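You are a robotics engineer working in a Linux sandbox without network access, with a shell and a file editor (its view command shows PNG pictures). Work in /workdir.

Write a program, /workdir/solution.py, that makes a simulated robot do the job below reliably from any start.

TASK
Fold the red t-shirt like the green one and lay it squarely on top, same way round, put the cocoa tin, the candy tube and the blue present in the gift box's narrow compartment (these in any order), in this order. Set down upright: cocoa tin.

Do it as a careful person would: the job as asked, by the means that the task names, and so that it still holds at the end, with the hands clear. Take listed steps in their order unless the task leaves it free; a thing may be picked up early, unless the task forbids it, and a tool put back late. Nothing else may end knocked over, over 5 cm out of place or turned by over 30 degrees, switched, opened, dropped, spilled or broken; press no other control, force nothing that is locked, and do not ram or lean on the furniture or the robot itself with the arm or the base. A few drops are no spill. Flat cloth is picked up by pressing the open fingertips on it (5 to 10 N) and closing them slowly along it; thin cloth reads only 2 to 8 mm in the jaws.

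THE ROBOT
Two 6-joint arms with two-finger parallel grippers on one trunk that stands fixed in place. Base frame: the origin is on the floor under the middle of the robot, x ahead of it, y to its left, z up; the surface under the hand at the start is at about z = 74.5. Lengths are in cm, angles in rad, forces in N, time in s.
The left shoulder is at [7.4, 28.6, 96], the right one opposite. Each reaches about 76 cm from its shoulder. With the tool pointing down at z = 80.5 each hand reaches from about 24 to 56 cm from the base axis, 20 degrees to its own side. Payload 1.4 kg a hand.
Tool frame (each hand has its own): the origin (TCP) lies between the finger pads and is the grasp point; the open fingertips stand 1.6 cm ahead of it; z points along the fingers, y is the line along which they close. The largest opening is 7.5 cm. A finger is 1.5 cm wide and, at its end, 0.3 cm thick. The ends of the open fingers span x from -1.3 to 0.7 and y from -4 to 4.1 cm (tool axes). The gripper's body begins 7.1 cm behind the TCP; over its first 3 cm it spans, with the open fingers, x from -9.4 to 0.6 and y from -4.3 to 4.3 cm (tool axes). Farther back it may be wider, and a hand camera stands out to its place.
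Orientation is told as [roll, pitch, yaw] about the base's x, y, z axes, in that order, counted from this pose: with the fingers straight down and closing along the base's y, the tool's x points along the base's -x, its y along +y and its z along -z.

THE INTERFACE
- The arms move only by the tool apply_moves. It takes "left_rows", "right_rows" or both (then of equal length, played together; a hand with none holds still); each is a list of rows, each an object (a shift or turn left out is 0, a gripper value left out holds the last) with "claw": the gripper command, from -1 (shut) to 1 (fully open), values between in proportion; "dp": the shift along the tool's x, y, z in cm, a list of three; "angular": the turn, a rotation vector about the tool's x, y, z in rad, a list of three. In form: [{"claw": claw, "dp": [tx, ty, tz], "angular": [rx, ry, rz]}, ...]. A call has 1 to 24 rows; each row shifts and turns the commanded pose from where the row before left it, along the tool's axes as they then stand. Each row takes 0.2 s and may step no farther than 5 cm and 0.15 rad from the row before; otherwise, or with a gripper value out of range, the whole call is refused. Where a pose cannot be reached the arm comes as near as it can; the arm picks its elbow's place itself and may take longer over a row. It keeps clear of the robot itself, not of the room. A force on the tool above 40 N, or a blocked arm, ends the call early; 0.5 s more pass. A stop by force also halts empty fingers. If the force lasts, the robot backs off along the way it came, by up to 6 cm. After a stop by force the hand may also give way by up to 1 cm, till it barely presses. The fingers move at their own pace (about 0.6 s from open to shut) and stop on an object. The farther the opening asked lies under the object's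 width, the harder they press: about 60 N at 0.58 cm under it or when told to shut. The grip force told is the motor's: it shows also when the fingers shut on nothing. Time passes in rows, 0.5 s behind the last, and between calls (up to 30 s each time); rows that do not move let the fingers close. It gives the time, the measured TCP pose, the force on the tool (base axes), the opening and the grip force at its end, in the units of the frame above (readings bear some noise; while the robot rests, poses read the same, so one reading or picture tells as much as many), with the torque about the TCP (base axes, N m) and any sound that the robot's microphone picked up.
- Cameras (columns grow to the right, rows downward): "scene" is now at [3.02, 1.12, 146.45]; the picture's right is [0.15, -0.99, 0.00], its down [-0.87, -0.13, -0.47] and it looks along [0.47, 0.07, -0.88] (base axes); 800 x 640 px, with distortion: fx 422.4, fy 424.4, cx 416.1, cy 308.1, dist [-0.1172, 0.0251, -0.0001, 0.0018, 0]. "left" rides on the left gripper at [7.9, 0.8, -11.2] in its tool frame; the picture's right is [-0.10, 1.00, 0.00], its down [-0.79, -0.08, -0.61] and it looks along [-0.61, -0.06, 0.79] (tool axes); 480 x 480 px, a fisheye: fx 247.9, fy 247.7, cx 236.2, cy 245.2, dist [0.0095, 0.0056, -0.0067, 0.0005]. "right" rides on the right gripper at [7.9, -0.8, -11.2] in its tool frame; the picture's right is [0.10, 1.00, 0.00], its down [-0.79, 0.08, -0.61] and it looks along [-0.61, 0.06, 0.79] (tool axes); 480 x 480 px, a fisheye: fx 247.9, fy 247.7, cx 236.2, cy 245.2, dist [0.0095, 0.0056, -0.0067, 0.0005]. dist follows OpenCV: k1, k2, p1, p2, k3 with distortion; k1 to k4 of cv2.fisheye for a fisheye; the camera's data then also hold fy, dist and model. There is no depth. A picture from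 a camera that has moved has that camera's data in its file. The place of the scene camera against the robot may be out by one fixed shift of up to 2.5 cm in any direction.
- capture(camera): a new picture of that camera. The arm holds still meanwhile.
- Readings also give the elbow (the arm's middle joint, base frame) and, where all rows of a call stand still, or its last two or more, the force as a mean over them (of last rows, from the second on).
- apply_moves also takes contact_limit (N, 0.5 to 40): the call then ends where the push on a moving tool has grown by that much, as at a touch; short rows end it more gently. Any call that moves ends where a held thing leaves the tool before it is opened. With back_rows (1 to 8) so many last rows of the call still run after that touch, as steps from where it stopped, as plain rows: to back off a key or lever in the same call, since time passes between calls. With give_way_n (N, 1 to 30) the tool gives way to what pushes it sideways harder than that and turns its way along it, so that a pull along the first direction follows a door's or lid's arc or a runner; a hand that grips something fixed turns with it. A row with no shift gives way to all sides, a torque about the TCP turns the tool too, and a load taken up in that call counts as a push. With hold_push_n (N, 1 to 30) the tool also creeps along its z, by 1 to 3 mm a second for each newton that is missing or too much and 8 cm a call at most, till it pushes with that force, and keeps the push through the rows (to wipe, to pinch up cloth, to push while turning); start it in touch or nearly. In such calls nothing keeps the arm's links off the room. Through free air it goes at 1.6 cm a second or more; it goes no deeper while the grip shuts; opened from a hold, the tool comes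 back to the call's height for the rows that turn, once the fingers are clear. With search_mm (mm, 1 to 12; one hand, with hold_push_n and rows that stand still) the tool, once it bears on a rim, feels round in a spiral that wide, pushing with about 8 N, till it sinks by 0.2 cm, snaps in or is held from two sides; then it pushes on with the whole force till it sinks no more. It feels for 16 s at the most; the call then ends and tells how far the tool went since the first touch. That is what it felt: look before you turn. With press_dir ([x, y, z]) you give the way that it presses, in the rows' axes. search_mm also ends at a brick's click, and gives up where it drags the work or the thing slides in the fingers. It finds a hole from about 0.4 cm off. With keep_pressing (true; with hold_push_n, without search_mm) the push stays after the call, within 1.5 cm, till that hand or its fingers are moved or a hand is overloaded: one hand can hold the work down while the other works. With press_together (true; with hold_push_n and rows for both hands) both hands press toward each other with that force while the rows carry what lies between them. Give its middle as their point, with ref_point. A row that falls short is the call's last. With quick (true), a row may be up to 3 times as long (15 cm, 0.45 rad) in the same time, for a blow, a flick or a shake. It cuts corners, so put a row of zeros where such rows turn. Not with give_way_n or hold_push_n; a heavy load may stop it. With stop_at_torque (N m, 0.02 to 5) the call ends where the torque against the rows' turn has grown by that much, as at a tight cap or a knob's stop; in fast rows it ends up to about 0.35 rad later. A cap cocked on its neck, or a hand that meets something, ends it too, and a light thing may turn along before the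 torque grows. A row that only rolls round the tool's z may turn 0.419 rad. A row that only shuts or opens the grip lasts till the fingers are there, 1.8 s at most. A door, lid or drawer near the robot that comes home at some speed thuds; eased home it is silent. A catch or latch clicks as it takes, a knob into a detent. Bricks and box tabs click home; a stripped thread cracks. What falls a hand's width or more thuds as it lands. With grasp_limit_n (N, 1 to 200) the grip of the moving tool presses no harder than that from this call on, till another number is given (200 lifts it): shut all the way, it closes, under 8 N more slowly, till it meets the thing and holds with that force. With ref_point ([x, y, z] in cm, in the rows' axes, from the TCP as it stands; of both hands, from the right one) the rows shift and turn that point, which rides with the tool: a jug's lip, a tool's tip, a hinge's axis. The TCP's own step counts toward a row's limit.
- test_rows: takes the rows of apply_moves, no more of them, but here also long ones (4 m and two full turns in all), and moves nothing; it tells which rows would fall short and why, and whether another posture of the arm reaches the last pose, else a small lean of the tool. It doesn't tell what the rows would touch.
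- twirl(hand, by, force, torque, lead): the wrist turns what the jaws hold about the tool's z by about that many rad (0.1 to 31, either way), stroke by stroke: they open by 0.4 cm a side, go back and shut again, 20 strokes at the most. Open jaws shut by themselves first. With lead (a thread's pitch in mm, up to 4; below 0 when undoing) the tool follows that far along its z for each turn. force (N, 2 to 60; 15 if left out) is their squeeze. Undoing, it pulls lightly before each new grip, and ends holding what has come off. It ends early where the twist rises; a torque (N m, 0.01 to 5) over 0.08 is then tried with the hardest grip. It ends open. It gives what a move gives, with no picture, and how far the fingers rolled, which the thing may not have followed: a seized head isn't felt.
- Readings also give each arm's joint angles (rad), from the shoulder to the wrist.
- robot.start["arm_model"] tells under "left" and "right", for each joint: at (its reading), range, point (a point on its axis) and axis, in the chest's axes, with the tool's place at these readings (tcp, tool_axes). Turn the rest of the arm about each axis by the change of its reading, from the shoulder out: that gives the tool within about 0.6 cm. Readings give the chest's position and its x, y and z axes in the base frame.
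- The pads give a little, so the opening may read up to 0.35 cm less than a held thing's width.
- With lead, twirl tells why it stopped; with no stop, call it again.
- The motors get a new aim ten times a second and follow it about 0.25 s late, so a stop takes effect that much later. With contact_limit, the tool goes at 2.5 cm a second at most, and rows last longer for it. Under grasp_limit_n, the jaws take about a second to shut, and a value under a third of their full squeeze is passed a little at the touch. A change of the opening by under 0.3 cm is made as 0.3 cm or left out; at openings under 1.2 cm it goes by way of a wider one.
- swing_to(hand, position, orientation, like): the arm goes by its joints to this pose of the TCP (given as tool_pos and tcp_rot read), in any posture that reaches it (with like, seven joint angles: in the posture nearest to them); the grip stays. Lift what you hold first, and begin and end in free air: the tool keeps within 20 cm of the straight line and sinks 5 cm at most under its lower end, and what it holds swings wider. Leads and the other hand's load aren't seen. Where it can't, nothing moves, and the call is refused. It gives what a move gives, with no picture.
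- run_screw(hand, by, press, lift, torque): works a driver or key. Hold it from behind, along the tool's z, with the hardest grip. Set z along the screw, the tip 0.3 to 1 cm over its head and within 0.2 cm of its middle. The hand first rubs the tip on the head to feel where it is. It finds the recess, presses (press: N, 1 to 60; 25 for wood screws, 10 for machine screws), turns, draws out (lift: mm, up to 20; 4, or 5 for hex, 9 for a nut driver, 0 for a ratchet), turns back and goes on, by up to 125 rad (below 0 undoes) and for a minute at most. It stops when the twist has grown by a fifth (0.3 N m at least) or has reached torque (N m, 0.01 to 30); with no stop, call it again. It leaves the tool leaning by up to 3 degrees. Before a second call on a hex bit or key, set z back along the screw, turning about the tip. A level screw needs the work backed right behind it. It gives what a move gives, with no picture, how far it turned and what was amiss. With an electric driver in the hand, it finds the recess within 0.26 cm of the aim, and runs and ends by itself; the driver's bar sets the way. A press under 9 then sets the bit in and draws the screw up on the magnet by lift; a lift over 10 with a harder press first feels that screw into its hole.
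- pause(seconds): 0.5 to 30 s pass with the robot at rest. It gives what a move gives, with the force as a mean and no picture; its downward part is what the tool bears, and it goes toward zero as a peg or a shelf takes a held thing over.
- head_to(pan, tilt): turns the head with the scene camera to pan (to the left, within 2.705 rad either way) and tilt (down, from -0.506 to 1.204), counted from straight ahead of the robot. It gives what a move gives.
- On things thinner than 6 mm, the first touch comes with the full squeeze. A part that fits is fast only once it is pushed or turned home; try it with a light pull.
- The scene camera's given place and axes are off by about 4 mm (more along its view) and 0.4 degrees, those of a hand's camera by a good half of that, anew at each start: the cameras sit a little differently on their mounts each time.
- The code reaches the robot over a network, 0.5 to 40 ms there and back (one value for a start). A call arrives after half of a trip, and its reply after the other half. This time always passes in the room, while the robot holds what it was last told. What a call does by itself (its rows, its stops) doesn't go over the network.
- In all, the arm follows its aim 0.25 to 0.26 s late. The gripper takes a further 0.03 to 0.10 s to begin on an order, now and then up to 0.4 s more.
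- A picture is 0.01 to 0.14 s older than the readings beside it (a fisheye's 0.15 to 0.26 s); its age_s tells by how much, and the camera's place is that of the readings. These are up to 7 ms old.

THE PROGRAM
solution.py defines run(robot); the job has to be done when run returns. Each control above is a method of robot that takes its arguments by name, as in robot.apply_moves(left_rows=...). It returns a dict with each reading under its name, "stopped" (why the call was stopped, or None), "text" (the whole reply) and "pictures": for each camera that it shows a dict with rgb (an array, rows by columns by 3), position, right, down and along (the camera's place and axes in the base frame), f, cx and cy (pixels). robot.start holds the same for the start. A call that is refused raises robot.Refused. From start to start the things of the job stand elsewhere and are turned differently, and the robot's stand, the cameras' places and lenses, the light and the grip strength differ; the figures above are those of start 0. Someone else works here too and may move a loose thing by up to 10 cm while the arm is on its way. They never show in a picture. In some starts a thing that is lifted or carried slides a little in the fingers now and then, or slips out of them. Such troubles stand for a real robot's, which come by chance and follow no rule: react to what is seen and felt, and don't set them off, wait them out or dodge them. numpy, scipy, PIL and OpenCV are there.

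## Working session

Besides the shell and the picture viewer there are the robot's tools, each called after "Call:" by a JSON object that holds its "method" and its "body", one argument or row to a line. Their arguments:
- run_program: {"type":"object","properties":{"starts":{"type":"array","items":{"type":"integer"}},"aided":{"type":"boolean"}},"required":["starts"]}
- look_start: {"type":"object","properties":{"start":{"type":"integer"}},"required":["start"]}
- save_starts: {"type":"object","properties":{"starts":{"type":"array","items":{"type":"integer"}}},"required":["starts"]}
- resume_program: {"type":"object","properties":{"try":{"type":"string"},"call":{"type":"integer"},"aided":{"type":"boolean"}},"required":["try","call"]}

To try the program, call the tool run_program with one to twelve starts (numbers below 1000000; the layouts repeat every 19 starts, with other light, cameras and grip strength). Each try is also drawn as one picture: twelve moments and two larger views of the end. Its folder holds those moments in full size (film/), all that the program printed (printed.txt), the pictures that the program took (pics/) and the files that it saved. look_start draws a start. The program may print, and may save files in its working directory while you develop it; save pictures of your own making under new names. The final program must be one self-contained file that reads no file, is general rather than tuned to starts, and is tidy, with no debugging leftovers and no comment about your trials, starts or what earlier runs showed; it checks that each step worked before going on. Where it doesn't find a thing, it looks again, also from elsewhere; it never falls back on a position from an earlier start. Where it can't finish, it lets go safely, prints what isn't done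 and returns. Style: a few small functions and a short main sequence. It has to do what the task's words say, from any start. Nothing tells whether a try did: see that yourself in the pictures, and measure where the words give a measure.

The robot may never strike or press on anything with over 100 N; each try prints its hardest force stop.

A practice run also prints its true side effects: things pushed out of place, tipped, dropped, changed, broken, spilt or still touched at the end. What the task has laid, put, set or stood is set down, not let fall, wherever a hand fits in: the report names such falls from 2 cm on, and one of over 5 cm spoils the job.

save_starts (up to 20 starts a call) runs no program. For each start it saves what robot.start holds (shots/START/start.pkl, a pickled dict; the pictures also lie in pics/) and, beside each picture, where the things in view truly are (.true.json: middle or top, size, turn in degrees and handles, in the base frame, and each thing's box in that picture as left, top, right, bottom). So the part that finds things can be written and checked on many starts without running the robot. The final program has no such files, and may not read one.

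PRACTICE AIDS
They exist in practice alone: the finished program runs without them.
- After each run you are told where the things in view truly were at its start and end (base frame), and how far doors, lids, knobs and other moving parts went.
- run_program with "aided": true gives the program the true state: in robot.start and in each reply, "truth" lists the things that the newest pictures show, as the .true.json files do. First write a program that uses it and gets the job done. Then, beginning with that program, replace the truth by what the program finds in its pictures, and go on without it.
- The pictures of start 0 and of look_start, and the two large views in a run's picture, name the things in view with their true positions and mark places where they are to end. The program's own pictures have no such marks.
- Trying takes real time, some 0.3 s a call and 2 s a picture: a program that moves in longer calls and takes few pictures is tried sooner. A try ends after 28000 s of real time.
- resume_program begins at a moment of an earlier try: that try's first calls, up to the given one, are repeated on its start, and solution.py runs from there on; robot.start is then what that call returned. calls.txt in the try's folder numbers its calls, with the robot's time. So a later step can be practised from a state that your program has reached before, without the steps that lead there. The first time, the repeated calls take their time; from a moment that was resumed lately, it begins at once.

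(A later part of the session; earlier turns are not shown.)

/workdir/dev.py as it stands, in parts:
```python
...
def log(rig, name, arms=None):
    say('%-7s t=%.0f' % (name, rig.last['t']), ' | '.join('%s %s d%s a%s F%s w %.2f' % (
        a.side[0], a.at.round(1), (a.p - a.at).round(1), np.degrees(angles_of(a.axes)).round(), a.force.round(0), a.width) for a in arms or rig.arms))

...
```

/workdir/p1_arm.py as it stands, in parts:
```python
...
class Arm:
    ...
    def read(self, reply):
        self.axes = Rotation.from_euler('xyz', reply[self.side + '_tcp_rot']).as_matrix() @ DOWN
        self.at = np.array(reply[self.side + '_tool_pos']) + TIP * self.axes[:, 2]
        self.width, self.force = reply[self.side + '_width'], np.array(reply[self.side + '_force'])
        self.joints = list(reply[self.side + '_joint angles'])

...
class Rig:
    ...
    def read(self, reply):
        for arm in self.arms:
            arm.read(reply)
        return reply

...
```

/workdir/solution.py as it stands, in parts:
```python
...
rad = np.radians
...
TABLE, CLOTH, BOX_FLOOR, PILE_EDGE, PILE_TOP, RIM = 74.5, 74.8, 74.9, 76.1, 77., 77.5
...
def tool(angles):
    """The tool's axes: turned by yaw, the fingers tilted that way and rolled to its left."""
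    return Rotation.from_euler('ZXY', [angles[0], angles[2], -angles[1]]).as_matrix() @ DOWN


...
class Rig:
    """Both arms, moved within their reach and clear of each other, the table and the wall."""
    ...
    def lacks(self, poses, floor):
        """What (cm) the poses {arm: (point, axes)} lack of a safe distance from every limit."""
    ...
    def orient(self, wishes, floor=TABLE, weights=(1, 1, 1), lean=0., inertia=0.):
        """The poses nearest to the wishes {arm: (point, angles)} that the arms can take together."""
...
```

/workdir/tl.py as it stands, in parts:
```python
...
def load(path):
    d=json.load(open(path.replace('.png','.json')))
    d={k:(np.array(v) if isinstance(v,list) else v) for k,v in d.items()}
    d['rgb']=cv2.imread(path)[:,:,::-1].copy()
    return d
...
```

Call:
{"method": "run_program", "body": {
  "starts": [0,1,2,4,5,6,8,9,11,12,14,18],
  "aided": true
}}

```text
start 0: the program ran to its end; ended at 84 s after 68 calls; force stops 0; side effects: none; picture: runs/030_start0/film.png
truly, at the start (base frame, cm): red t-shirt middle [45.0, 32.1, 74.7], its own corners (two of the hem, then the upper outer ends) [[21.6, 15.8, 74.7], [22.1, 49.1, 74.7], [56.9, 57.1, 74.8], [56.1, 6.7, 74.8]], the middle of its top edge [65.3, 31.8, 74.7], 100% lying open; cocoa tin middle [37.2, -37.6, 77.5], turned -13.0 degrees; gift box's narrow compartment top [61.1, -13.6, 74.9], turned -89.0 degrees; candy tube middle [28.7, -40.2, 78.2], turned 169.0 degrees; blue present middle [52.3, -39.6, 76.3], turned -17.0 degrees; folded green t-shirt middle [42.9, -13.9, 75.9], turned -89.0 degrees; flat gift box middle [47.8, -13.8, 76.0], turned -89.0 degrees
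truly, at the end (base frame, cm): red t-shirt middle [43.8, 32.2, 74.7], its own corners (two of the hem, then the upper outer ends) [[19.9, 16.9, 74.7], [21.6, 49.6, 75.4], [56.4, 56.9, 74.7], [54.0, 6.5, 74.7]], the middle of its top edge [64.0, 31.3, 74.7], 100% lying open; cocoa tin middle [37.2, -37.6, 77.5], turned -13.0 degrees; gift box's narrow compartment top [61.1, -13.6, 74.9], turned -89.0 degrees; candy tube middle [28.7, -40.2, 78.2], turned 169.0 degrees; blue present middle [52.3, -39.6, 76.3], turned -17.0 degrees; folded green t-shirt middle [42.9, -13.9, 75.9], turned -89.0 degrees
Stopped: a pose is out of reach
Not done: the red t-shirt, the gifts

start 1: the program ran to its end; ended at 211 s after 141 calls; force stops 0; side effects: none; picture: runs/030_start1/film.png
truly, at the start (base frame, cm): red t-shirt middle [48.6, 35.6, 74.7], its own corners (two of the hem, then the upper outer ends) [[23.9, 21.3, 74.7], [27.2, 54.5, 74.7], [62.5, 59.6, 74.8], [57.6, 9.4, 74.8]], the middle of its top edge [68.8, 33.7, 74.7], 100% lying open; cocoa tin middle [33.6, -35.4, 77.5], turned -82.0 degrees; gift box's narrow compartment top [59.4, -17.8, 74.9], turned -92.0 degrees; candy tube middle [23.4, -30.9, 78.2], turned -173.0 degrees; blue present middle [43.1, -35.5, 76.3], turned 79.0 degrees; folded green t-shirt middle [41.3, -17.3, 75.9], turned -92.0 degrees; flat gift box middle [46.2, -17.4, 76.0], turned -92.0 degrees
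truly, at the end (base frame, cm): red t-shirt middle [39.9, -17.8, 78.1], its own corners (two of the hem, then the upper outer ends) [[48.8, -12.7, 78.4], [46.3, -22.0, 77.3], [43.5, -18.3, 77.1], [42.9, -22.2, 78.1]], the middle of its top edge [50.8, -16.9, 77.2], 30% lying open; cocoa tin middle [33.6, -35.4, 77.5], turned -82.0 degrees; gift box's narrow compartment top [59.4, -17.8, 74.9], turned -92.0 degrees; candy tube middle [23.4, -30.9, 78.2], turned -173.0 degrees; blue present middle [43.1, -35.5, 76.3], turned 79.0 degrees; folded green t-shirt middle [41.2, -17.3, 75.9], turned -92.0 degrees; flat gift box middle [46.2, -17.4, 76.0], turned -92.0 degrees
Not done: the gifts

start 2: the program ran to its end; ended at 217 s after 141 calls; force stops 0; side effects: none; picture: runs/030_start2/film.png
truly, at the start (base frame, cm): red t-shirt middle [47.9, 26.8, 74.7], its own corners (two of the hem, then the upper outer ends) [[25.9, 8.7, 74.7], [23.7, 42.0, 74.7], [57.7, 52.8, 74.8], [61.0, 2.4, 74.8]], the middle of its top edge [68.1, 28.1, 74.7], 100% lying open; cocoa tin middle [24.4, -34.9, 77.5], turned 16.0 degrees; gift box's narrow compartment top [62.3, -16.7, 74.9], turned -92.0 degrees; candy tube middle [46.5, -33.8, 78.2], turned -74.0 degrees; blue present middle [40.3, -40.6, 76.3], turned -173.0 degrees; folded green t-shirt middle [44.1, -16.1, 75.9], turned -93.0 degrees; flat gift box middle [49.0, -16.2, 76.0], turned -92.0 degrees
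truly, at the end (base frame, cm): red t-shirt middle [43.5, -15.5, 78.0], its own corners (two of the hem, then the upper outer ends) [[52.4, -9.5, 78.0], [52.1, -19.9, 77.7], [48.7, -18.0, 77.1], [45.8, -18.6, 78.3]], the middle of its top edge [53.7, -13.9, 77.2], 31% lying open; cocoa tin middle [24.4, -34.9, 77.5], turned 16.0 degrees; gift box's narrow compartment top [62.3, -16.7, 74.9], turned -92.0 degrees; candy tube middle [46.5, -33.8, 78.2], turned -74.0 degrees; blue present middle [40.3, -40.6, 76.3], turned -173.0 degrees; folded green t-shirt middle [44.4, -14.9, 75.9], turned -92.0 degrees
Not done: the gifts

start 4: the program ran to its end; ended at 210 s after 141 calls; force stops 0; side effects: none; picture: runs/030_start4/film.png
truly, at the start (base frame, cm): red t-shirt middle [50.6, 29.2, 74.7], its own corners (two of the hem, then the upper outer ends) [[24.0, 18.9, 74.7], [32.3, 51.1, 74.7], [68.0, 50.8, 74.8], [55.4, 2.0, 74.8]], the middle of its top edge [70.2, 24.2, 74.7], 100% lying open; cocoa tin middle [32.0, -35.2, 77.5], turned -40.0 degrees; gift box's narrow compartment top [57.0, -12.5, 74.9], turned -83.0 degrees; candy tube middle [55.7, -35.7, 78.2], turned 23.0 degrees; blue present middle [40.7, -33.5, 76.3], turned 26.0 degrees; folded green t-shirt middle [39.0, -14.7, 75.9], turned -84.0 degrees; flat gift box middle [43.9, -14.0, 76.0], turned -83.0 degrees
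truly, at the end (base frame, cm): red t-shirt middle [37.2, -16.0, 78.2], its own corners (two of the hem, then the upper outer ends) [[45.6, -15.4, 77.1], [44.5, -15.3, 77.3], [39.0, -13.7, 77.1], [40.5, -18.6, 78.3]], the middle of its top edge [48.4, -13.8, 77.1], 30% lying open; cocoa tin middle [32.0, -35.2, 77.5], turned -40.0 degrees; gift box's narrow compartment top [57.0, -12.5, 74.9], turned -83.0 degrees; candy tube middle [55.7, -35.7, 78.2], turned 23.0 degrees; blue present middle [40.7, -33.5, 76.3], turned 26.0 degrees; folded green t-shirt middle [39.0, -14.4, 75.9], turned -83.0 degrees; flat gift box middle [43.9, -14.0, 76.0], turned -83.0 degrees
Not done: the gifts

start 5: the program ran to its end; ended at 204 s after 142 calls; force stops 1, the hardest at 40 N; side effects: none; picture: runs/030_start5/film.png
truly, at the start (base frame, cm): red t-shirt middle [49.6, 28.3, 74.7], its own corners (two of the hem, then the upper outer ends) [[28.8, 8.8, 74.7], [24.5, 41.8, 74.7], [57.8, 54.8, 74.8], [64.2, 4.7, 74.8]], the middle of its top edge [69.7, 30.9, 74.7], 100% lying open; cocoa tin middle [51.7, -40.6, 77.5], turned -66.0 degrees; gift box's narrow compartment top [59.5, -18.3, 74.9], turned -100.0 degrees; candy tube middle [22.4, -26.8, 78.2], turned 59.0 degrees; blue present middle [42.7, -37.9, 76.3], turned -86.0 degrees; folded green t-shirt middle [41.6, -15.0, 75.9], turned -101.0 degrees; flat gift box middle [46.5, -15.9, 76.0], turned -100.0 degrees
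truly, at the end (base frame, cm): red t-shirt middle [40.7, -17.0, 78.3], its own corners (two of the hem, then the upper outer ends) [[51.6, -18.0, 77.1], [47.2, -19.3, 77.1], [43.4, -16.1, 77.1], [44.1, -20.3, 78.1]], the middle of its top edge [50.8, -17.8, 78.1], 27% lying open; cocoa tin middle [51.7, -40.6, 77.5], turned -66.0 degrees; gift box's narrow compartment top [59.5, -18.3, 74.9], turned -100.0 degrees; candy tube middle [22.4, -26.8, 78.2], turned 59.0 degrees; blue present middle [42.7, -37.9, 76.3], turned -86.0 degrees; folded green t-shirt middle [41.6, -15.0, 75.9], turned -101.0 degrees; flat gift box middle [46.5, -15.9, 76.0], turned -100.0 degrees
Not done: the gifts

start 6: the program ran to its end; ended at 206 s after 144 calls; force stops 0; side effects: none; picture: runs/030_start6/film.png
truly, at the start (base frame, cm): red t-shirt middle [48.3, 29.6, 74.7], its own corners (two of the hem, then the upper outer ends) [[22.6, 17.3, 74.7], [28.5, 50.1, 74.7], [64.1, 52.4, 74.8], [55.1, 2.7, 74.8]], the middle of its top edge [68.3, 26.0, 74.7], 100% lying open; cocoa tin middle [29.7, -40.2, 77.5], turned 3.0 degrees; gift box's narrow compartment top [55.5, -14.9, 74.9], turned -95.0 degrees; candy tube middle [35.6, -32.3, 78.2], turned 63.0 degrees; blue present middle [51.0, -41.0, 76.3], turned -109.0 degrees; folded green t-shirt middle [37.4, -13.3, 75.9], turned -96.0 degrees; flat gift box middle [42.3, -13.7, 76.0], turned -95.0 degrees
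truly, at the end (base frame, cm): red t-shirt middle [36.3, -13.4, 77.9], its own corners (two of the hem, then the upper outer ends) [[47.0, -10.5, 77.4], [43.6, -17.4, 77.7], [37.3, -13.9, 77.1], [36.7, -16.8, 77.5]], the middle of its top edge [47.3, -14.1, 77.4], 31% lying open; cocoa tin middle [29.7, -40.2, 77.5], turned 3.0 degrees; gift box's narrow compartment top [55.5, -14.9, 74.9], turned -95.0 degrees; candy tube middle [35.6, -32.3, 78.2], turned 63.0 degrees; blue present middle [51.0, -41.0, 76.3], turned -109.0 degrees; folded green t-shirt middle [37.4, -13.2, 75.9], turned -96.0 degrees; flat gift box middle [42.3, -13.7, 76.0], turned -95.0 degrees
Not done: the gifts

start 8: the program ran to its end; ended at 211 s after 142 calls; force stops 0; side effects: none; picture: runs/030_start8/film.png
truly, at the start (base frame, cm): red t-shirt middle [46.8, 29.0, 74.7], its own corners (two of the hem, then the upper outer ends) [[24.1, 11.7, 74.7], [23.2, 45.0, 74.7], [57.6, 54.6, 74.8], [59.0, 4.1, 74.8]], the middle of its top edge [67.1, 29.6, 74.7], 100% lying open; cocoa tin middle [47.7, -40.4, 77.5], turned -120.0 degrees; gift box's narrow compartment top [61.8, -12.8, 74.9], turned -73.0 degrees; candy tube middle [25.7, -38.3, 78.2], turned 20.0 degrees; blue present middle [40.2, -39.4, 76.3], turned -79.0 degrees; folded green t-shirt middle [44.4, -18.1, 75.9], turned -74.0 degrees; flat gift box middle [49.1, -16.6, 76.0], turned -73.0 degrees
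truly, at the end (base frame, cm): red t-shirt middle [42.9, -18.7, 77.9], its own corners (two of the hem, then the upper outer ends) [[49.7, -11.5, 77.2], [55.9, -21.5, 77.1], [46.2, -18.4, 77.1], [43.4, -17.7, 77.1]], the middle of its top edge [53.7, -16.4, 78.3], 33% lying open; cocoa tin middle [47.7, -40.4, 77.5], turned -120.0 degrees; gift box's narrow compartment top [61.8, -12.7, 74.9], turned -73.0 degrees; candy tube middle [25.7, -38.3, 78.2], turned 20.0 degrees; blue present middle [40.2, -39.4, 76.3], turned -79.0 degrees; folded green t-shirt middle [44.4, -18.0, 75.9], turned -74.0 degrees
Not done: the gifts

start 9: the program ran to its end; ended at 272 s after 185 calls; force stops 0; side effects: none; picture: runs/030_start9/film.png
truly, at the start (base frame, cm): red t-shirt middle [52.1, 31.6, 74.7], its own corners (two of the hem, then the upper outer ends) [[31.5, 11.9, 74.7], [26.9, 44.9, 74.7], [60.0, 58.1, 74.8], [66.9, 8.2, 74.8]], the middle of its top edge [72.2, 34.4, 74.7], 100% lying open; cocoa tin middle [33.7, -32.9, 77.5], turned -52.0 degrees; gift box's narrow compartment top [64.0, -11.3, 74.9], turned -95.0 degrees; candy tube middle [54.4, -32.6, 78.2], turned 80.0 degrees; blue present middle [47.0, -31.7, 76.3], turned 43.0 degrees; folded green t-shirt middle [45.9, -9.7, 75.9], turned -96.0 degrees; flat gift box middle [50.8, -10.1, 76.0], turned -95.0 degrees
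truly, at the end (base frame, cm): red t-shirt middle [44.6, -10.8, 78.3], its own corners (two of the hem, then the upper outer ends) [[53.3, -12.6, 77.1], [54.3, -15.3, 77.1], [45.4, -10.3, 77.1], [47.4, -15.9, 78.3]], the middle of its top edge [54.9, -9.9, 77.7], 27% lying open; cocoa tin middle [33.7, -32.9, 77.5], turned -52.0 degrees; gift box's narrow compartment top [63.9, -11.3, 74.9], turned -95.0 degrees; candy tube middle [54.4, -32.6, 78.2], turned 80.0 degrees; blue present middle [47.0, -31.7, 76.3], turned 43.0 degrees
Not done: the gifts

start 11: the program ran to its end; ended at 216 s after 144 calls; force stops 0; side effects: none; picture: runs/030_start11/film.png
truly, at the start (base frame, cm): red t-shirt middle [47.8, 33.8, 74.7], its own corners (two of the hem, then the upper outer ends) [[23.4, 19.2, 74.7], [26.1, 52.3, 74.7], [61.3, 58.0, 74.8], [57.2, 7.8, 74.8]], the middle of its top edge [68.0, 32.2, 74.7], 100% lying open; cocoa tin middle [25.0, -34.4, 77.5], turned 103.0 degrees; gift box's narrow compartment top [56.3, -12.6, 74.9], turned -97.0 degrees; candy tube middle [32.9, -34.2, 78.2], turned -83.0 degrees; blue present middle [53.6, -36.7, 76.3], turned -22.0 degrees; folded green t-shirt middle [38.3, -10.5, 75.9], turned -97.0 degrees; flat gift box middle [43.2, -11.0, 76.0], turned -97.0 degrees
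truly, at the end (base frame, cm): red t-shirt middle [37.1, -10.9, 78.1], its own corners (two of the hem, then the upper outer ends) [[40.5, -6.6, 78.7], [43.6, -12.3, 77.8], [39.3, -11.0, 77.1], [39.8, -14.2, 78.2]], the middle of its top edge [47.9, -10.0, 77.1], 29% lying open; cocoa tin middle [25.0, -34.4, 77.5], turned 103.0 degrees; gift box's narrow compartment top [56.3, -12.6, 74.9], turned -97.0 degrees; candy tube middle [32.9, -34.2, 78.2], turned -83.0 degrees; blue present middle [53.6, -36.7, 76.3], turned -22.0 degrees; folded green t-shirt middle [38.3, -9.5, 75.9], turned -94.0 degrees; flat gift box middle [43.2, -11.0, 76.0], turned -97.0 degrees
Not done: the gifts

start 12: the program ran to its end; ended at 220 s after 144 calls; force stops 0; side effects: none; picture: runs/030_start12/film.png
truly, at the start (base frame, cm): red t-shirt middle [57.6, 34.0, 74.7], its own corners (two of the hem, then the upper outer ends) [[33.2, 19.3, 74.7], [35.8, 52.5, 74.7], [71.0, 58.3, 74.8], [67.1, 8.0, 74.8]], the middle of its top edge [77.8, 32.5, 74.7], 100% lying open; cocoa tin middle [33.1, -38.5, 77.5], turned 88.0 degrees; gift box's narrow compartment top [66.2, -15.6, 74.9], turned -79.0 degrees; candy tube middle [39.5, -41.2, 78.2], turned 111.0 degrees; blue present middle [53.7, -40.6, 76.3], turned 122.0 degrees; folded green t-shirt middle [48.4, -19.1, 75.9], turned -79.0 degrees; flat gift box middle [53.2, -18.1, 76.0], turned -79.0 degrees
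truly, at the end (base frame, cm): red t-shirt middle [46.9, -18.3, 78.0], its own corners (two of the hem, then the upper outer ends) [[52.3, -12.4, 78.1], [57.9, -23.5, 77.1], [51.4, -20.2, 77.1], [53.2, -17.5, 77.1]], the middle of its top edge [56.9, -15.7, 77.4], 31% lying open; cocoa tin middle [33.1, -38.5, 77.5], turned 88.0 degrees; gift box's narrow compartment top [66.0, -15.0, 74.9], turned -78.0 degrees; candy tube middle [39.5, -41.2, 78.2], turned 111.0 degrees; blue present middle [53.7, -40.6, 76.3], turned 122.0 degrees; folded green t-shirt middle [48.3, -18.7, 75.9], turned -79.0 degrees
Not done: the red t-shirt (an edge is 2.9 cm off), the gifts

start 14: the program ran to its end; ended at 215 s after 144 calls; force stops 0; side effects: none; picture: runs/030_start14/film.png
truly, at the start (base frame, cm): red t-shirt middle [54.1, 32.3, 74.7], its own corners (two of the hem, then the upper outer ends) [[30.1, 16.9, 74.7], [31.9, 50.1, 74.7], [66.9, 56.8, 74.8], [64.2, 6.4, 74.8]], the middle of its top edge [74.4, 31.2, 74.7], 100% lying open; cocoa tin middle [53.6, -35.0, 77.5], turned 94.0 degrees; gift box's narrow compartment top [68.0, -10.5, 74.9], turned -83.0 degrees; candy tube middle [29.4, -20.3, 78.2], turned 56.0 degrees; blue present middle [31.1, -31.9, 76.3], turned -124.0 degrees; folded green t-shirt middle [50.0, -12.7, 75.9], turned -84.0 degrees; flat gift box middle [54.9, -12.1, 76.0], turned -83.0 degrees
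truly, at the end (base frame, cm): red t-shirt middle [48.8, -13.4, 78.0], its own corners (two of the hem, then the upper outer ends) [[56.1, -7.1, 77.7], [59.4, -17.3, 77.1], [54.1, -14.4, 77.1], [52.3, -14.5, 77.7]], the middle of its top edge [59.0, -11.5, 77.6], 30% lying open; cocoa tin middle [53.6, -35.0, 77.5], turned 94.0 degrees; gift box's narrow compartment top [68.0, -10.4, 74.9], turned -83.0 degrees; candy tube middle [29.4, -20.3, 78.2], turned 56.0 degrees; blue present middle [31.1, -31.9, 76.3], turned -124.0 degrees
Not done: the gifts

start 18: the program ran to its end; ended at 219 s after 145 calls; force stops 0; side effects: none; picture: runs/030_start18/film.png
truly, at the start (base frame, cm): red t-shirt middle [56.5, 22.1, 74.7], its own corners (two of the hem, then the upper outer ends) [[31.6, 8.2, 74.7], [35.4, 41.3, 74.7], [70.8, 45.9, 74.8], [65.1, -4.2, 74.8]], the middle of its top edge [76.7, 19.8, 74.7], 100% lying open; cocoa tin middle [42.4, -45.2, 77.5], turned -66.0 degrees; gift box's narrow compartment top [67.9, -18.0, 74.9], turned -84.0 degrees; candy tube middle [50.0, -49.2, 78.2], turned -130.0 degrees; blue present middle [54.8, -41.1, 76.3], turned -81.0 degrees; folded green t-shirt middle [49.9, -20.0, 75.9], turned -84.0 degrees; flat gift box middle [54.7, -19.4, 76.0], turned -84.0 degrees
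truly, at the end (base frame, cm): red t-shirt middle [48.3, -20.5, 78.2], its own corners (two of the hem, then the upper outer ends) [[56.5, -18.6, 77.1], [56.8, -21.7, 77.1], [51.3, -20.1, 77.1], [49.0, -23.0, 78.4]], the middle of its top edge [59.2, -19.2, 77.1], 30% lying open; cocoa tin middle [42.4, -45.2, 77.5], turned -66.0 degrees; gift box's narrow compartment top [67.9, -18.0, 74.9], turned -84.0 degrees; candy tube middle [50.0, -49.2, 78.2], turned -130.0 degrees; blue present middle [54.8, -41.1, 76.3], turned -81.0 degrees; door middle [-5.0, 83.4, 99.9], turned to 0.0 degrees (shut 0.0, open 100.0); folded green t-shirt middle [49.9, -19.8, 75.9], turned -84.0 degrees
truly, parts that move: door turns from 0 (shut) to 100 (open) degrees: 0 at the start, 0 to 0 on the way, 0 at the end
Not done: the gifts
```

```bash
cd /workdir; mkdir -p old/030 && cp p*.py main5.py dev.py old/030/; for a in "LAID 0" "LAID 1"; do python sum.py 030 $a | cut -d'|' -f1; done; python sum.py 030 | cut -c1-230; grep -h "^tilt" runs/030_*/log.txt | tr '\n' ' '; python fin.py v/f.png 6 10 79.5 $(ls -d runs/030_* | sort -t t -k3 -n); grep -v "^place\|^box" runs/030_start0/log.txt | head -24 | cut -c1-200
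```

```text
  0  
  1 -10.7,  5.6  -8.3, -9.4  10.0,-10.3   9.2,  7.0 n  9.8, 0.4 82.5 
  2 -10.5,  6.7 -11.3,-10.5   7.5,-11.8   8.5,  7.7 n  9.2,-0.1 82.2 
  4 -11.1,  5.8 -10.3,-10.8   8.8,-11.2   9.1,  6.3 n  9.6,-1.4 81.5 
  5  -9.6,  4.9 -11.3, -8.7   7.1,-11.2   9.9,  6.7 n  9.5,-0.7 81.9 
  6  -8.3,  7.8 -12.2,-10.2   9.5, -9.7  10.2,  7.7 n  9.6,-1.1 82.2 
  8  -9.9,  8.7 -12.0,-10.5   9.2,-10.1   8.4,  6.4 n  9.0,-2.2 82.6 
  9 -10.2,  4.9  -8.2,-10.2  10.1, -9.5   8.7,  6.6 n  9.1, 0.3 82.0 
 11 -10.2,  6.2 -11.5,-10.1   7.6,-11.4   9.6,  6.5 n  9.4,-0.3 81.9 
 12  -9.8,  8.6 -14.3, -8.3   5.8,-10.9   8.6,  7.3 n  8.2,-1.2 82.5 
 14  -9.7,  6.6 -12.5, -9.1   7.5,-11.3   9.2,  7.0 n  9.0,-1.5 81.6 
 18  -9.2,  7.2  -8.3, -9.2   8.1,-11.0   8.2,  7.9 n  9.4,-0.1 82.6 
     -9.9   6.6 -11.3 -10.1   8.1 -11.0   9.1   7.0   9.4  -0.7  82.2
      0.7   1.3   1.9   0.8   1.3   0.7   0.6   0.5   0.4   0.8   0.4
  0  
  1 -11.0,  5.9  -8.7,-11.0   7.9,-11.4   9.1,  6.6 n  9.5,-0.5 82.2 
  2 -10.4,  6.1  -9.4,-11.1   8.4,-11.3   8.6,  7.9 n  9.4, 0.8 82.2 
  4 -10.9,  5.7 -10.1,-11.0   9.1,-11.1   9.2,  6.4 n 10.0,-1.1 81.3 
  5  -9.3,  4.3 -10.7, -9.6   8.3,-11.1  10.1,  6.8 n  9.9,-0.4 82.0 
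  6  -9.2,  6.7 -11.2,-11.3  10.5, -9.4  10.4,  7.7 n 10.1,-0.6 82.0 
  8 -10.5,  7.8 -10.1,-11.5  10.9, -9.9   7.9,  7.1 n  9.7,-1.4 82.5 
  9 -10.2,  4.9  -8.9, -9.9   9.8, -9.0   8.6,  6.2 n  9.2, 0.5 81.7 
 11 -10.1,  5.6  -9.7,-10.6   8.9,-11.6   9.7,  6.6 n  9.8, 0.4 82.0 
 12  -9.5,  7.3 -11.6, -9.5   9.4,-10.4   8.7,  7.9 n  9.4,-0.1 82.5 
 14  -9.6,  6.1 -11.1, -9.4   8.3,-11.9   9.2,  7.2 n  9.4,-1.1 81.7 
 18  -9.0,  7.4 -10.9, -8.1   8.0,-11.1   8.2,  7.8 n  9.4,-0.5 82.6 
    -10.1   6.1 -10.1 -10.6   8.9 -11.1   9.1   7.1   9.5  -0.5  82.0
      0.7   1.0   0.9   1.0   1.0   0.9   0.7   0.6   0.3   0.7   0.4
  0  |  | 0.17, 0.0 0.0 0.0 RETRY pinch RETRY pinch RETRY pinch
  1 -11.7,  8.3  -8.7,-10.9   7.4,-11.5   9.0,  9.8 n  9.6, 0.7 80.2 | 21.3 -7.3..-7.1 | 0.26, 0.18 0.18 0.59 0.59
  2 -11.1,  7.8  -9.9,-11.2   7.8,-12.7   8.1, 10.3 n  9.3, 1.3 80.7 | 20.9 -6.9..-7.6 | 0.24, 0.24 0.21 0.63 0.63
  4 -11.5,  7.8 -10.4,-10.9   8.4,-11.0   8.7,  8.4 n  9.4,-0.6 80.4 | 21.3 -8.5..-7.3 | 0.22, 0.2 0.22 0.36 0.56
  5 -10.4,  5.2 -11.1, -9.7   7.8,-11.4   9.8,  7.8 n  9.6,-1.0 81.0 | 21.2 -5.6..-6.1 | 0.16, 0.22 0.2 0.5 0.47 LAPSE stopped in row 6 (right hand): the force on the tool passed its 
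  6 -10.3,  9.7 -11.4,-11.0   7.9,-10.6  10.4,  8.8 n  9.9, 0.1 80.0 | 21.6 -8.7..-7.9 | 0.22, 0.22 0.22 0.81 0.64
  8 -11.6,  9.2 -10.6,-11.3  10.5, -9.8   6.9, 10.3 n  9.4,-1.0 80.9 | 21.3 -9.9..-9.3 | 0.17, 0.23 0.2 0.82 0.66
  9 -11.3,  5.8  -9.0,-10.3   9.4, -9.2   8.9,  7.7 n  9.0, 0.7 80.3 | 20.9 -5.5..-5.9 | 0.27, 0.23 0.19 0.57 0.0 0.0 0.0 0.76 0.57 RETRY pinch RETRY pinch RETRY pinch
 11 -10.7,  7.0 -10.0,-10.5   8.5,-11.9   9.7,  8.0 n  9.6, 0.2 80.3 | 20.4 -7.1..-6.8 | 0.23, 0.19 0.23 0.74 0.47 LAPSE [('right', "row 1 (row 1: the arm can't take that pose from this
 12 -10.9,  8.0 -11.8, -9.3   9.0, -9.9   8.0, 11.5 n  9.0, 1.3 81.1 | 20.9 -8.9..-8.6 | 0.23, 0.21 0.19 0.59 0.61
 14 -11.3,  7.4 -11.2, -9.3   8.2,-11.3   7.2, 10.6 n  9.1, 0.3 80.4 | 21.3 -8.9..-8.7 | 0.22, 0.22 0.22 0.51 0.61
 18  -9.5,  8.2 -11.1, -8.9   8.1,-11.3   8.5,  8.7 n  9.3,-0.4 82.7 | 21.2 -8.4..-8.1 | 0.22, 0.22 0.22 0.43 0.68
    -11.1   7.8 -10.6 -10.5   8.2 -11.3   8.7   8.8   9.4   0.2  80.4
      0.6   1.3   0.9   0.8   0.8   1.0   1.0   1.2   0.3   0.8   0.7
tilt -0.7 tilt 0.4 tilt 1.4 tilt 0.7 tilt -0.3 tilt 0.4 tilt -0.0 tilt 0.5 tilt 0.2 tilt 0.2 tilt -0.7 true (21.9 32.5 -1°) (47.8 -13.8 1°) (42.9 -13.9 1°)
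survey -48.5 [ 0.   0.  -1.2]
fix left [-0.3 -1.6 -0.1] [-1.  1.  1.] 1.0 338
fix right [ 0.6 -2.4 -0.1] [-1.  0. -1.] 0.98 243
down    t=20 l [21.6 48.  74.9] d[ 0.2  0.4 -1. ] a[88. -0.  8.] F[-1. -0.  8.] w 3.19 | r [20.6 19.4 75.5] d[-0.  -1.7 -4.2] a[88. 14. 14.] F[-2. -5.  9.] w 3.23
   off [array([-0.2, -0.1]), array([-0.2,  0.2])]
shut    t=22 l [22.1 48.  74.7] d[ 1.   0.4 -0.8] a[88. -0. 10.] F[-4. -1.  6.] w 0.17 | r [21.2 19.6 75.1] d[ 0.7 -1.8 -3.8] a[88. 15. 15.] F[-3. -4.  9.] w 0.00
   off [array([-1.3, -0.1]), array([-1.1,  0.3])]
   widths [0.17, 0.0]
RETRY pinch
down    t=28 r [21.2 18.8 75.7] d[ 0.7 -1.3 -2.1] a[87. 14. 15.] F[1. 3. 7.] w 3.18
   off [array([-0.1, -0.5])]
shut    t=30 r [22.7 18.3 75.1] d[ 0.6 -0.8 -1.6] a[87. 14. 14.] F[-3. -4.  2.] w 0.00
   off [array([-0.2, -0.9])]
   widths [0.0]
RETRY pinch
down    t=36 r [21.9 19.  75.6] d[-0.6 -1.  -2.5] a[86. 16. 13.] F[0. 0. 6.] w 3.19
   off [array([-0. , -0.2])]
shut    t=39 r [22.4 18.8 75.2] d[ 0.3 -0.9 -2. ] a[86. 15. 13.] F[-3. -6.  4.] w 0.00
   off [array([-1.1, -0.4])]
   widths [0.0]
RETRY pinch
RETRY   t=41 l [22.8 48.  77.1] d[0.4 0.2 0.8] a[88. -0.  8.] F[ 0.  1. -2.] w 0.17 | r [22.5 19.1 77.4] d[0.3 0.8 2.2] a[86. 16. 13.] F[-1. -0. -2.] w 0.00
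the fingers missed the cloth
```

View /workdir/v/f.png

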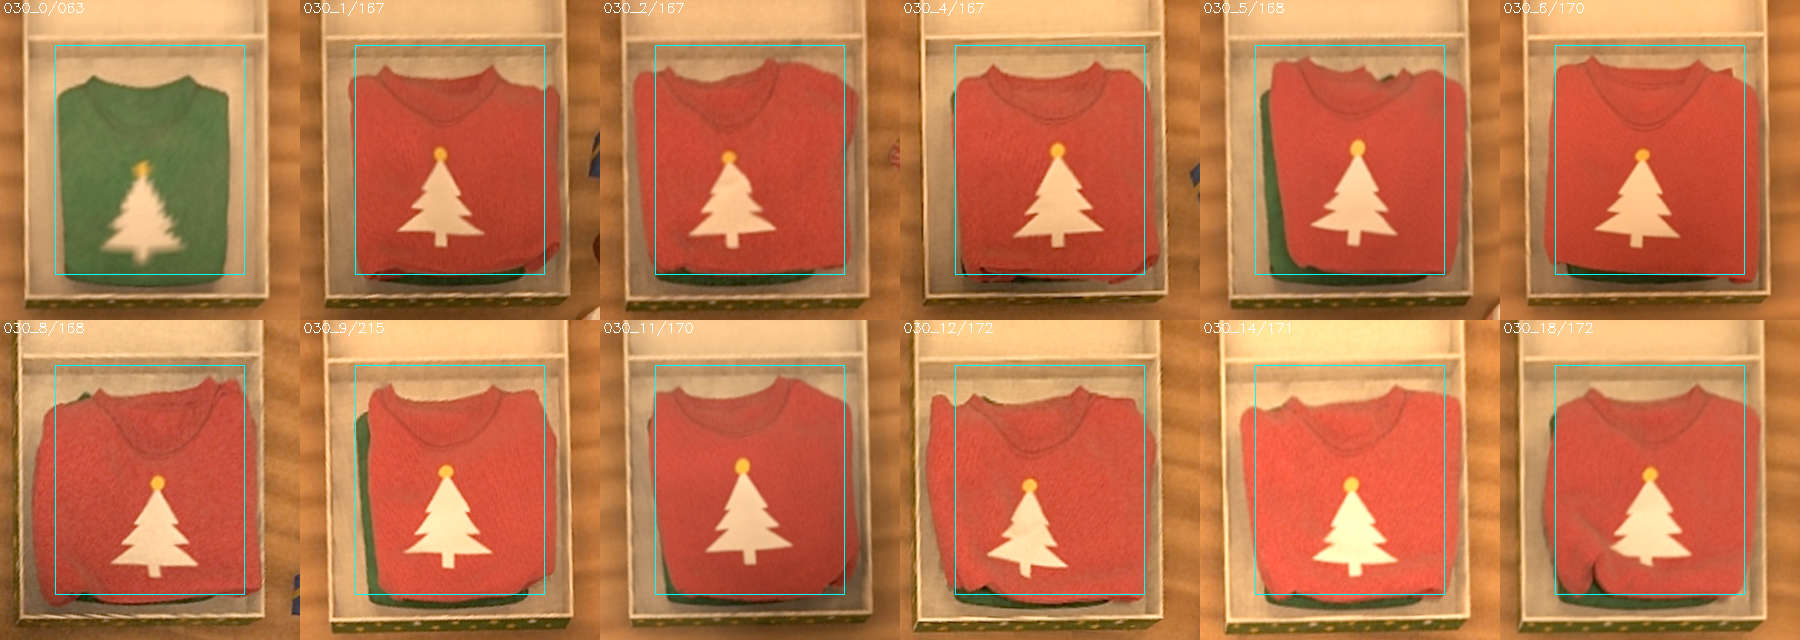

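```bash
cd /workdir; python - <<'EOF'
import glob,re,numpy as np
for d in sorted(glob.glob('runs/026_*')+glob.glob('runs/030_*'),key=lambda d:int(d.split('start')[1])):
    L=open(d+'/log.txt').read().splitlines()
    try: i=next(k for k,l in enumerate(L) if l.startswith('expect'))
    except StopIteration: continue
    f=lambda l:[float(x) for x in re.findall(r'-?\d+\.?\d*',l)]
    ex=f(L[i]); got=f(L[i+2]); th=L[i-1]
    drag=[l for l in L[:i] if l.startswith('drag')][-1]
    fx=[l for l in L[:i] if l.startswith('fix left')][-1]
    near=[l for l in L[i:] if l.startswith('near')][0]
    tr=[l for l in L[i:] if l.startswith('TRUE')][0]
    a=np.radians(ex[2]); P=lambda F,u,v:np.array(F[:2])+u*np.array([np.cos(np.radians(F[2])),np.sin(np.radians(F[2]))])+v*np.array([-np.sin(np.radians(F[2])),np.cos(np.radians(F[2]))])
    d2=P(got,31,0)-P(ex,31,0)
    own=eval(re.search(r'own (\[\[.*?\]\])',tr)[1])
    print(d[5:],drag,fx[9:26],'moved',d2.round(1),'turn',got[2]-ex[2],near[5:],'tips',own[2],own[3],tr[tr.index('neck'):tr.index('top')])
EOF
```

```text
026_start0 drag 7.5 [ 0.   0.1 -0.7]  moved [-0.4  1.7] turn 2.0 19.7 edge v -8.1..-7.7 tips [35.4, 25.5] [31.5, 5.2] neck [43.1 -0. ] 
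026_start1 drag 7.9 [-0.3  0.6 -0.5]  moved [-1.1  2.7] turn 0.0 21.4 edge v -8.6..-8.8 tips [35.3, 23.7] [32.7, 3.1] neck [43.6 -1.7] 
030_start1 drag 9.0 [-0.4  0.6 -0.5]  moved [-0.7  2.2] turn 2.0 21.3 edge v -7.3..-7.1 tips [35.4, 23.7] [34.8, 7.6] neck [43.7 -1.6] 
030_start2 drag 6.8 [ 0.2 -0.7  0.2]  moved [ 0.5 -0.4] turn 4.0 20.9 edge v -6.9..-7.6 tips [34.6, 25.5] [33.5, 8.3] neck [42.5  0. ] 
026_start3 drag 7.1 [ 0.4  1.3 -0.2]  moved [-0.2 -0.7] turn 2.0 22.1 edge v -7.5..-7.2 tips [34.4, 24.5] [33.4, 6.8] neck [42.7 -0.9] 
030_start4 drag 9.0 [-0.1 -0.1  0.1]  moved [-1.4  2.2] turn 0.0 21.3 edge v -8.5..-7.3 tips [34.8, 24.7] [33.2, 5.7] neck [43.1 -0.7] 
026_start5 drag 9.0 [-0.3  0.3 -0.4]  moved [-0.5  1. ] turn 2.0 21.2 edge v -6.4..-7.0 tips [35.1, 23.8] [34.5, 8.0] neck [43.5 -1.6] 
030_start5 drag 9.0 [-0.3  0.3 -0.2]  moved [-0.1  0. ] turn 3.0 21.2 edge v -5.6..-6.1 tips [35.2, 23.8] [34.2, 9.2] neck [43.5 -1.6] 
030_start6 drag 8.4 [-0.4  1.4 -0. ]  moved [0.2 0.8] turn 3.0 21.6 edge v -8.7..-7.9 tips [35.5, 24.9] [33.8, 5.6] neck [43.8 -0.5] 
026_start7 drag 8.5 [ 0.1  0.4 -0. ]  moved [-0.7  3. ] turn 0.0 21.2 edge v -8.4..-7.3 tips [34.1, 24.3] [33.0, 5.5] neck [42.7 -0.9] 
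030_start8 drag 5.9 [ 0.8  1.6 -0.1]  moved [-0.5  2.4] turn 0.0 21.3 edge v -9.9..-9.3 tips [33.9, 24.8] [32.4, 3.2] neck [42.5 -0.5] 
026_start9 drag 8.7 [0.  0.  0.4] [-2 moved [-0.7 -0.2] turn 1.0 21.5 edge v -6.8..-6.4 tips [34.7, 24.8] [34.6, 9.0] neck [43.  -0.6] 
030_start9 drag 9.0 [ 0.1 -0.1  0.4]  moved [-0.3 -0.1] turn 3.0 21.0 edge v -6.3..-6.2 tips [34.6, 24.8] [33.4, 9.3] neck [42.8 -0.7] 
026_start10 drag 9.0 [ 0.3 -0.6  0.1]  moved [0.3 0.8] turn 3.0 20.4 edge v -7.1..-7.1 tips [34.9, 25.1] [33.3, 7.5] neck [42.8 -0.4] 
030_start11 drag 9.0 [0.3 0.7 0.3] [-1 moved [ 0.3 -0.1] turn 4.0 20.4 edge v -7.1..-6.8 tips [35.0, 24.0] [32.9, 6.9] neck [42.7 -1.4] 
030_start12 drag 7.1 [ 0.9  1.6 -0.5]  moved [-0.7  1.6] turn 1.0 20.9 edge v -8.9..-8.6 tips [33.9, 25.0] [32.4, 4.3] neck [42.2 -0.5] 
026_start14 drag 9.0 [ 1.1  1.5 -0.5]  moved [-1.1  1.5] turn 1.0 22.0 edge v -8.6..-8.2 tips [33.9, 24.5] [34.0, 5.1] neck [42.4 -0.8] 
030_start14 drag 9.0 [ 1.   1.6 -0.4]  moved [-0.6  2.1] turn 2.0 21.3 edge v -8.9..-8.7 tips [34.0, 24.4] [32.7, 4.3] neck [42.1 -1. ] 
026_start16 drag 3.8 [ 1.  -0.3 -0.1]  moved [0.2 1. ] turn 2.0 20.9 edge v -7.5..-7.4 tips [34.4, 25.6] [32.4, 7.7] neck [42.2  0.1] 
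026_start17 drag 9.0 [ 1.7  0.3 -0.4]  moved [-0.4 -0.1] turn 4.0 22.1 edge v -6.7..-7.4 tips [33.5, 24.5] [34.1, 7.8] neck [41.8 -0.9] 
026_start18 drag 4.7 [0.4 0.4 0. ] [-0 moved [-0.6  1.7] turn -1.0 21.9 edge v -7.9..-7.4 tips [34.9, 24.5] [33.6, 7.1] neck [43.3 -0.9] 
030_start18 drag 5.8 [0.4 0.4 0.1] [-1 moved [0.  2.4] turn 0.0 21.2 edge v -8.4..-8.1 tips [34.9, 24.4] [33.1, 5.5] neck [43.1 -1. ] 
```

```bash
cd /workdir && cat > t17.py <<'EOF'
import pickle
exec(open('solution.py').read())
class F: start=pickle.load(open('shots/0/start.pkl','rb'))
rig=Rig(F); L,R=rig.arms; rig.wall=-50
for x in (19.8,20.5,21.5,22.5,24,28,33):
  for w in ((1,.5,2),(1,.7,8)):
    o=rig.orient({L:((x,48,73.3),rad([90,0,-3])),R:((x,18,71.2),rad([90,0,-3]))},TABLE-5,w)
    l=rig.lacks({a:(p,tool(g)) for a,(p,g) in o.items()},TABLE-5)
    print(x,w,[np.degrees(g).round() for p,g in o.values()],l.max().round(2))
EOF
python t17.py; grep -h -m1 "^down" runs/030_*/log.txt runs/026_*/log.txt | cut -c1-170;  sed -n '/^near/,/^RETRY   t/p' runs/030_start9/log.txt | head -24 | cut -c1-200; grep -B2 -A2 LAPSE runs/030_start5/log.txt | cut -c1-220
```

```text
19.8 (1, 0.5, 2) [array([ 67., -27.,   5.]), array([101.,  21.,  16.])] 0.03
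19.8 (1, 0.7, 8) [array([ 55., -15.,   1.]), array([99., 15., 15.])] 0.42
20.5 (1, 0.5, 2) [array([ 71., -21.,   6.]), array([96., 14., 14.])] 0.03
20.5 (1, 0.7, 8) [array([ 60., -20.,  -2.]), array([98., 13., 12.])] 0.36
21.5 (1, 0.5, 2) [array([81., -8.,  7.]), array([90., 10., 10.])] 0.02
21.5 (1, 0.7, 8) [array([ 65., -15.,  -3.]), array([68.,  7.,  6.])] 0.24
22.5 (1, 0.5, 2) [array([84., -7.,  3.]), array([91.,  9.,  5.])] 0.01
22.5 (1, 0.7, 8) [array([ 73., -12.,  -3.]), array([68.,  8.,  2.])] 0.13
24 (1, 0.5, 2) [array([90.,  0., -3.]), array([90.,  8., -3.])] 0.0
24 (1, 0.7, 8) [array([90.,  0., -3.]), array([90.,  8., -3.])] 0.0
28 (1, 0.5, 2) [array([90.,  0., -3.]), array([90., 11., -3.])] 0.0
28 (1, 0.7, 8) [array([90.,  0., -3.]), array([90., 11., -3.])] 0.0
33 (1, 0.5, 2) [array([90.,  0., -3.]), array([90., 16., -4.])] 0.0
33 (1, 0.7, 8) [array([90.,  0., -3.]), array([90., 17., -3.])] 0.0
down    t=20 l [21.6 48.  74.9] d[ 0.2  0.4 -1. ] a[88. -0.  8.] F[-1. -0.  8.] w 3.19 | r [20.6 19.4 75.5] d[-0.  -1.7 -4.2] a[88. 14. 14.] F[-2. -5.  9.] w 3.23
down    t=21 l [27.1 51.1 74.7] d[-0.6 -0.8 -1.4] a[84.  1. -3.] F[0. 1. 8.] w 3.26 | r [24.1 25.6 75.4] d[-0.8 -3.8 -6. ] a[85. 25. -1.] F[-2. -4. 11.] w 3.18
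down    t=20 l [26.1 50.5 74.8] d[-0.4 -0.8 -1.4] a[86.  1. -3.] F[-0.  2. 10.] w 3.21 | r [22.7 25.1 76. ] d[-0.7 -3.3 -5.7] a[88. 26.  6.] F[-2. -5. 13.] w 3.21
down    t=21 l [35.2 52.2 74.6] d[-1.3 -0.7 -2.2] a[86.  1. -3.] F[-0.  2. 10.] w 3.23 | r [32.8 22.4 75.4] d[-1.7 -3.2 -5.9] a[85. 27. -4.] F[-3. -6. 10.] w 3.21
down    t=20 l [32.  49.8 74.7] d[-1.2 -0.5 -1.8] a[87.  1. -3.] F[ 0.  0. 10.] w 3.23 | r [29.7 22.  75.6] d[-1.7 -2.9 -5.9] a[88. 23. -5.] F[-0. -2. 13.] w 3.17
down    t=19 l [35.2 39.2 74.6] d[-1.2 -0.6 -1.4] a[83.  1. -3.] F[ 0.  2. 10.] w 3.17 | r [31.7 11.2 74.8] d[-0.7 -0.8 -3.1] a[84.  2. -3.] F[ 0. -1.  6.] w 3.20
down    t=19 l [24.  39.6 74.6] d[-0.9  0.1 -0.6] a[93.  0. -1.] F[-2. -1.  8.] w 3.18 | r [26.  11.3 75.1] d[-0.9 -1.1 -3.7] a[94.  1. -3.] F[ 1.  1. 11.] w 3.18
down    t=20 l [32.1 48.9 74.6] d[-0.7 -0.9 -1.4] a[75.  1. -3.] F[-1.  2.  7.] w 3.22 | r [24.9 23.3 75.8] d[-0.9 -3.1 -5.5] a[75. 22. -3.] F[-3. -6. 12.] w 3.22
down    t=19 l [25.2 38.5 74.7] d[-0.5 -0.3 -0.5] a[97.  1. -2.] F[-0.  0.  1.] w 3.17 | r [28.4 11.5 75. ] d[-0.9 -1.5 -3.3] a[98.  2. -3.] F[-3. -2.  9.] w 3.22
down    t=20 l [28.  49.6 74.8] d[-0.1  0.1 -1.3] a[80. -0. -2.] F[-3. -1.  9.] w 3.22 | r [23.8 19.6 75. ] d[-0.7 -2.3 -4.5] a[80. 12. -1.] F[-3. -5. 11.] w 3.19
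down    t=19 l [23.5 44.9 74.6] d[-0.6  0.6 -0.6] a[91. -0.  1.] F[-1. -2.  4.] w 3.23 | r [23.7 14.9 74.8] d[-0.8 -1.2 -3.4] a[91.  3.  0.] F[-2. -5.  9.] w 3.23
down    t=20 l [27.  42.  74.4] d[-0.7 -0.4 -0.7] a[98.  1. -3.] F[0. 0. 5.] w 3.23 | r [31.3 16.6 75.3] d[-1.4 -2.2 -4.6] a[99. 11. -5.] F[ 2.  1. 11.] w 3.19
down    t=20 l [21.6 48.  74.9] d[ 0.3  0.5 -1. ] a[88. -0.  7.] F[-3. -2.  8.] w 3.19 | r [20.8 20.1 75.5] d[-0.2 -2.3 -4.6] a[88. 16. 13.] F[-2. -4. 12.] w 3.22
down    t=20 l [27.2 51.2 74.7] d[-0.6 -0.9 -1.4] a[84.  1. -3.] F[-1.  1.  8.] w 3.26 | r [24.1 25.8 75.4] d[-0.7 -3.8 -5.9] a[85. 26. -2.] F[-3. -5. 12.] w 3.18
down    t=19 l [23.3 44.8 74.8] d[-0.5 -0.2 -1. ] a[87. -0.  1.] F[-2.  1. 10.] w 3.15 | r [22.3 16.4 75.3] d[-0.1 -1.3 -3.8] a[86.  6.  5.] F[-0.  1. 10.] w 3.17
down    t=20 l [35.2 52.1 74.6] d[-1.3 -0.7 -2.1] a[86.  1. -3.] F[-0.  1.  8.] w 3.23 | r [32.9 22.4 75.4] d[-1.6 -2.8 -5.4] a[85. 27. -4.] F[-2. -5. 11.] w 3.23
down    t=20 l [31.9 49.7 74.8] d[-1.1 -0.5 -1.8] a[87.  1. -3.] F[0. 0. 9.] w 3.23 | r [29.7 22.2 75.6] d[-1.7 -2.9 -5.9] a[87. 22. -4.] F[-1. -6. 12.] w 3.17
down    t=20 l [29.2 33.3 74.5] d[-1.   0.1 -0.7] a[96.  1. -3.] F[ 1. -1.  4.] w 3.20 | r [31.9  4.6 74.7] d[-1.2 -1.  -2.8] a[96.  1. -3.] F[-1. -0.  9.] w 3.23
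down    t=20 l [30.6 48.1 74.5] d[-1.2 -0.4 -1.2] a[94.  1. -3.] F[ 0. -1.  8.] w 3.23 | r [34.  17.  74.6] d[-0.4 -1.5 -2.1] a[94. 21. -2.] F[-1. -1.  4.] w 3.19
down    t=19 l [35.4 39.3 74.6] d[-1.3 -0.6 -1.5] a[83.  1. -3.] F[-0.  2.  9.] w 3.17 | r [31.7 11.2 74.7] d[-1.  -1.3 -3.6] a[84.  3. -3.] F[ 3.  4. 13.] w 3.20
down    t=21 l [30.2 49.2 74.6] d[-1.2 -0.5 -1.3] a[97.  1. -3.] F[0. 0. 8.] w 3.17 | r [34.7 22.1 75.4] d[-2.1 -3.6 -6. ] a[96. 27. -7.] F[-3. -6. 10.] w 3.17
down    t=20 l [25.  38.5 74.5] d[-0.5 -0.2 -0.4] a[97.  1. -2.] F[1. 0. 1.] w 3.17 | r [28.3 11.4 74.9] d[-0.7 -1.6 -3.4] a[98.  2. -3.] F[-2. -3. 10.] w 3.22
down    t=20 l [27.4 48.7 74.7] d[-0.7 -0.8 -1.2] a[81.  1. -3.] F[-1.  2.  9.] w 3.24 | r [23.3 19.8 75.3] d[-0.7 -2.6 -4.6] a[81. 15.  2.] F[-2. -4. 11.] w 3.24
down    t=19 l [27.2 42.3 74.4] d[-0.7 -0.4 -0.7] a[98.  1. -3.] F[0. 1. 6.] w 3.23 | r [31.3 16.1 75.2] d[-1.3 -1.9 -4. ] a[99. 10. -5.] F[ 1.  0. 10.] w 3.19
near 21.0 edge v -6.3..-6.2
fix left [0.3 0.6 0.5] [-4. -2.  1.] 1.0 216
fix left [ 0.4 -0.2  0.3] [-0. -1.  3.] 1.0 315
down    t=90 l [49.8 18.2 75.3] d[-0.7  0.6 -3.5] a[6. 1. 5.] F[-1.  0. 10.] w 5.21
   off [array([0.2, 0. ])]
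shut    t=93 l [49.6 19.5 75.3] d[-0.7  1.7 -3.5] a[6. 1. 4.] F[ 3. -3. 14.] w 0.61
   off [array([ 0.2, -1.2])]
   widths [0.57]
fix right [-0.1 -0.6 -0. ] [-3. -2.  0.] 1.0 226
fix right [-0.7  1.1 -0.3] [-1.  2. -2.] 0.79 112
down    t=109 r [35.8 15.4 75.7] d[-1.2 -2.7 -3.8] a[16. 20.  8.] F[-0. -1.  7.] w 5.21
   off [array([ 0.1, -0. ])]
shut    t=112 r [35.9 14.2 75.3] d[-1.6  0.9 -3.4] a[15. 17.  3.] F[-3. -8.  8.] w 0.00
   off [array([ 0.4, -3.8])]
   widths [0.0]
RETRY pinch
down    t=118 r [35.5 16.  75.6] d[-1.2 -1.5 -2.7] a[16. 19.  6.] F[2. 3. 5.] w 5.17
   off [array([-0.1,  0. ])]
shut    t=120 r [35.4 15.7 75.4] d[-1.3  1.2 -2.4] a[16. 17.  2.] F[-3. -8.  5.] w 0.00
   off [array([ 0. , -2.9])]
   widths [0.0]
RETRY pinch
down    t=127 r [35.5 16.6 75.8] d[-1.  -1.8 -2.8] a[15. 20.  8.] F[-1. -0.  5.] w 5.17
   off [array([-0.1, -0. ])]
down    t=105 r [32.3 17.4 75.7] d[-2.  -3.5 -5.5] a[19. 21. 15.] F[-3. -5. 14.] w 5.18
   off [array([-0.2,  0.2])]
LAPSE stopped in row 6 (right hand): the force on the tool passed its limit at 40 N (the readings are from after the stop); the commanded pose is now the measured one
shut    t=109 r [32.3 18.2 75.1] d[-2.4 -2.  -4.9] a[20. 19. 16.] F[-2. -7. 12.] w 0.47
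   off [array([ 0.2, -1.5])]
```

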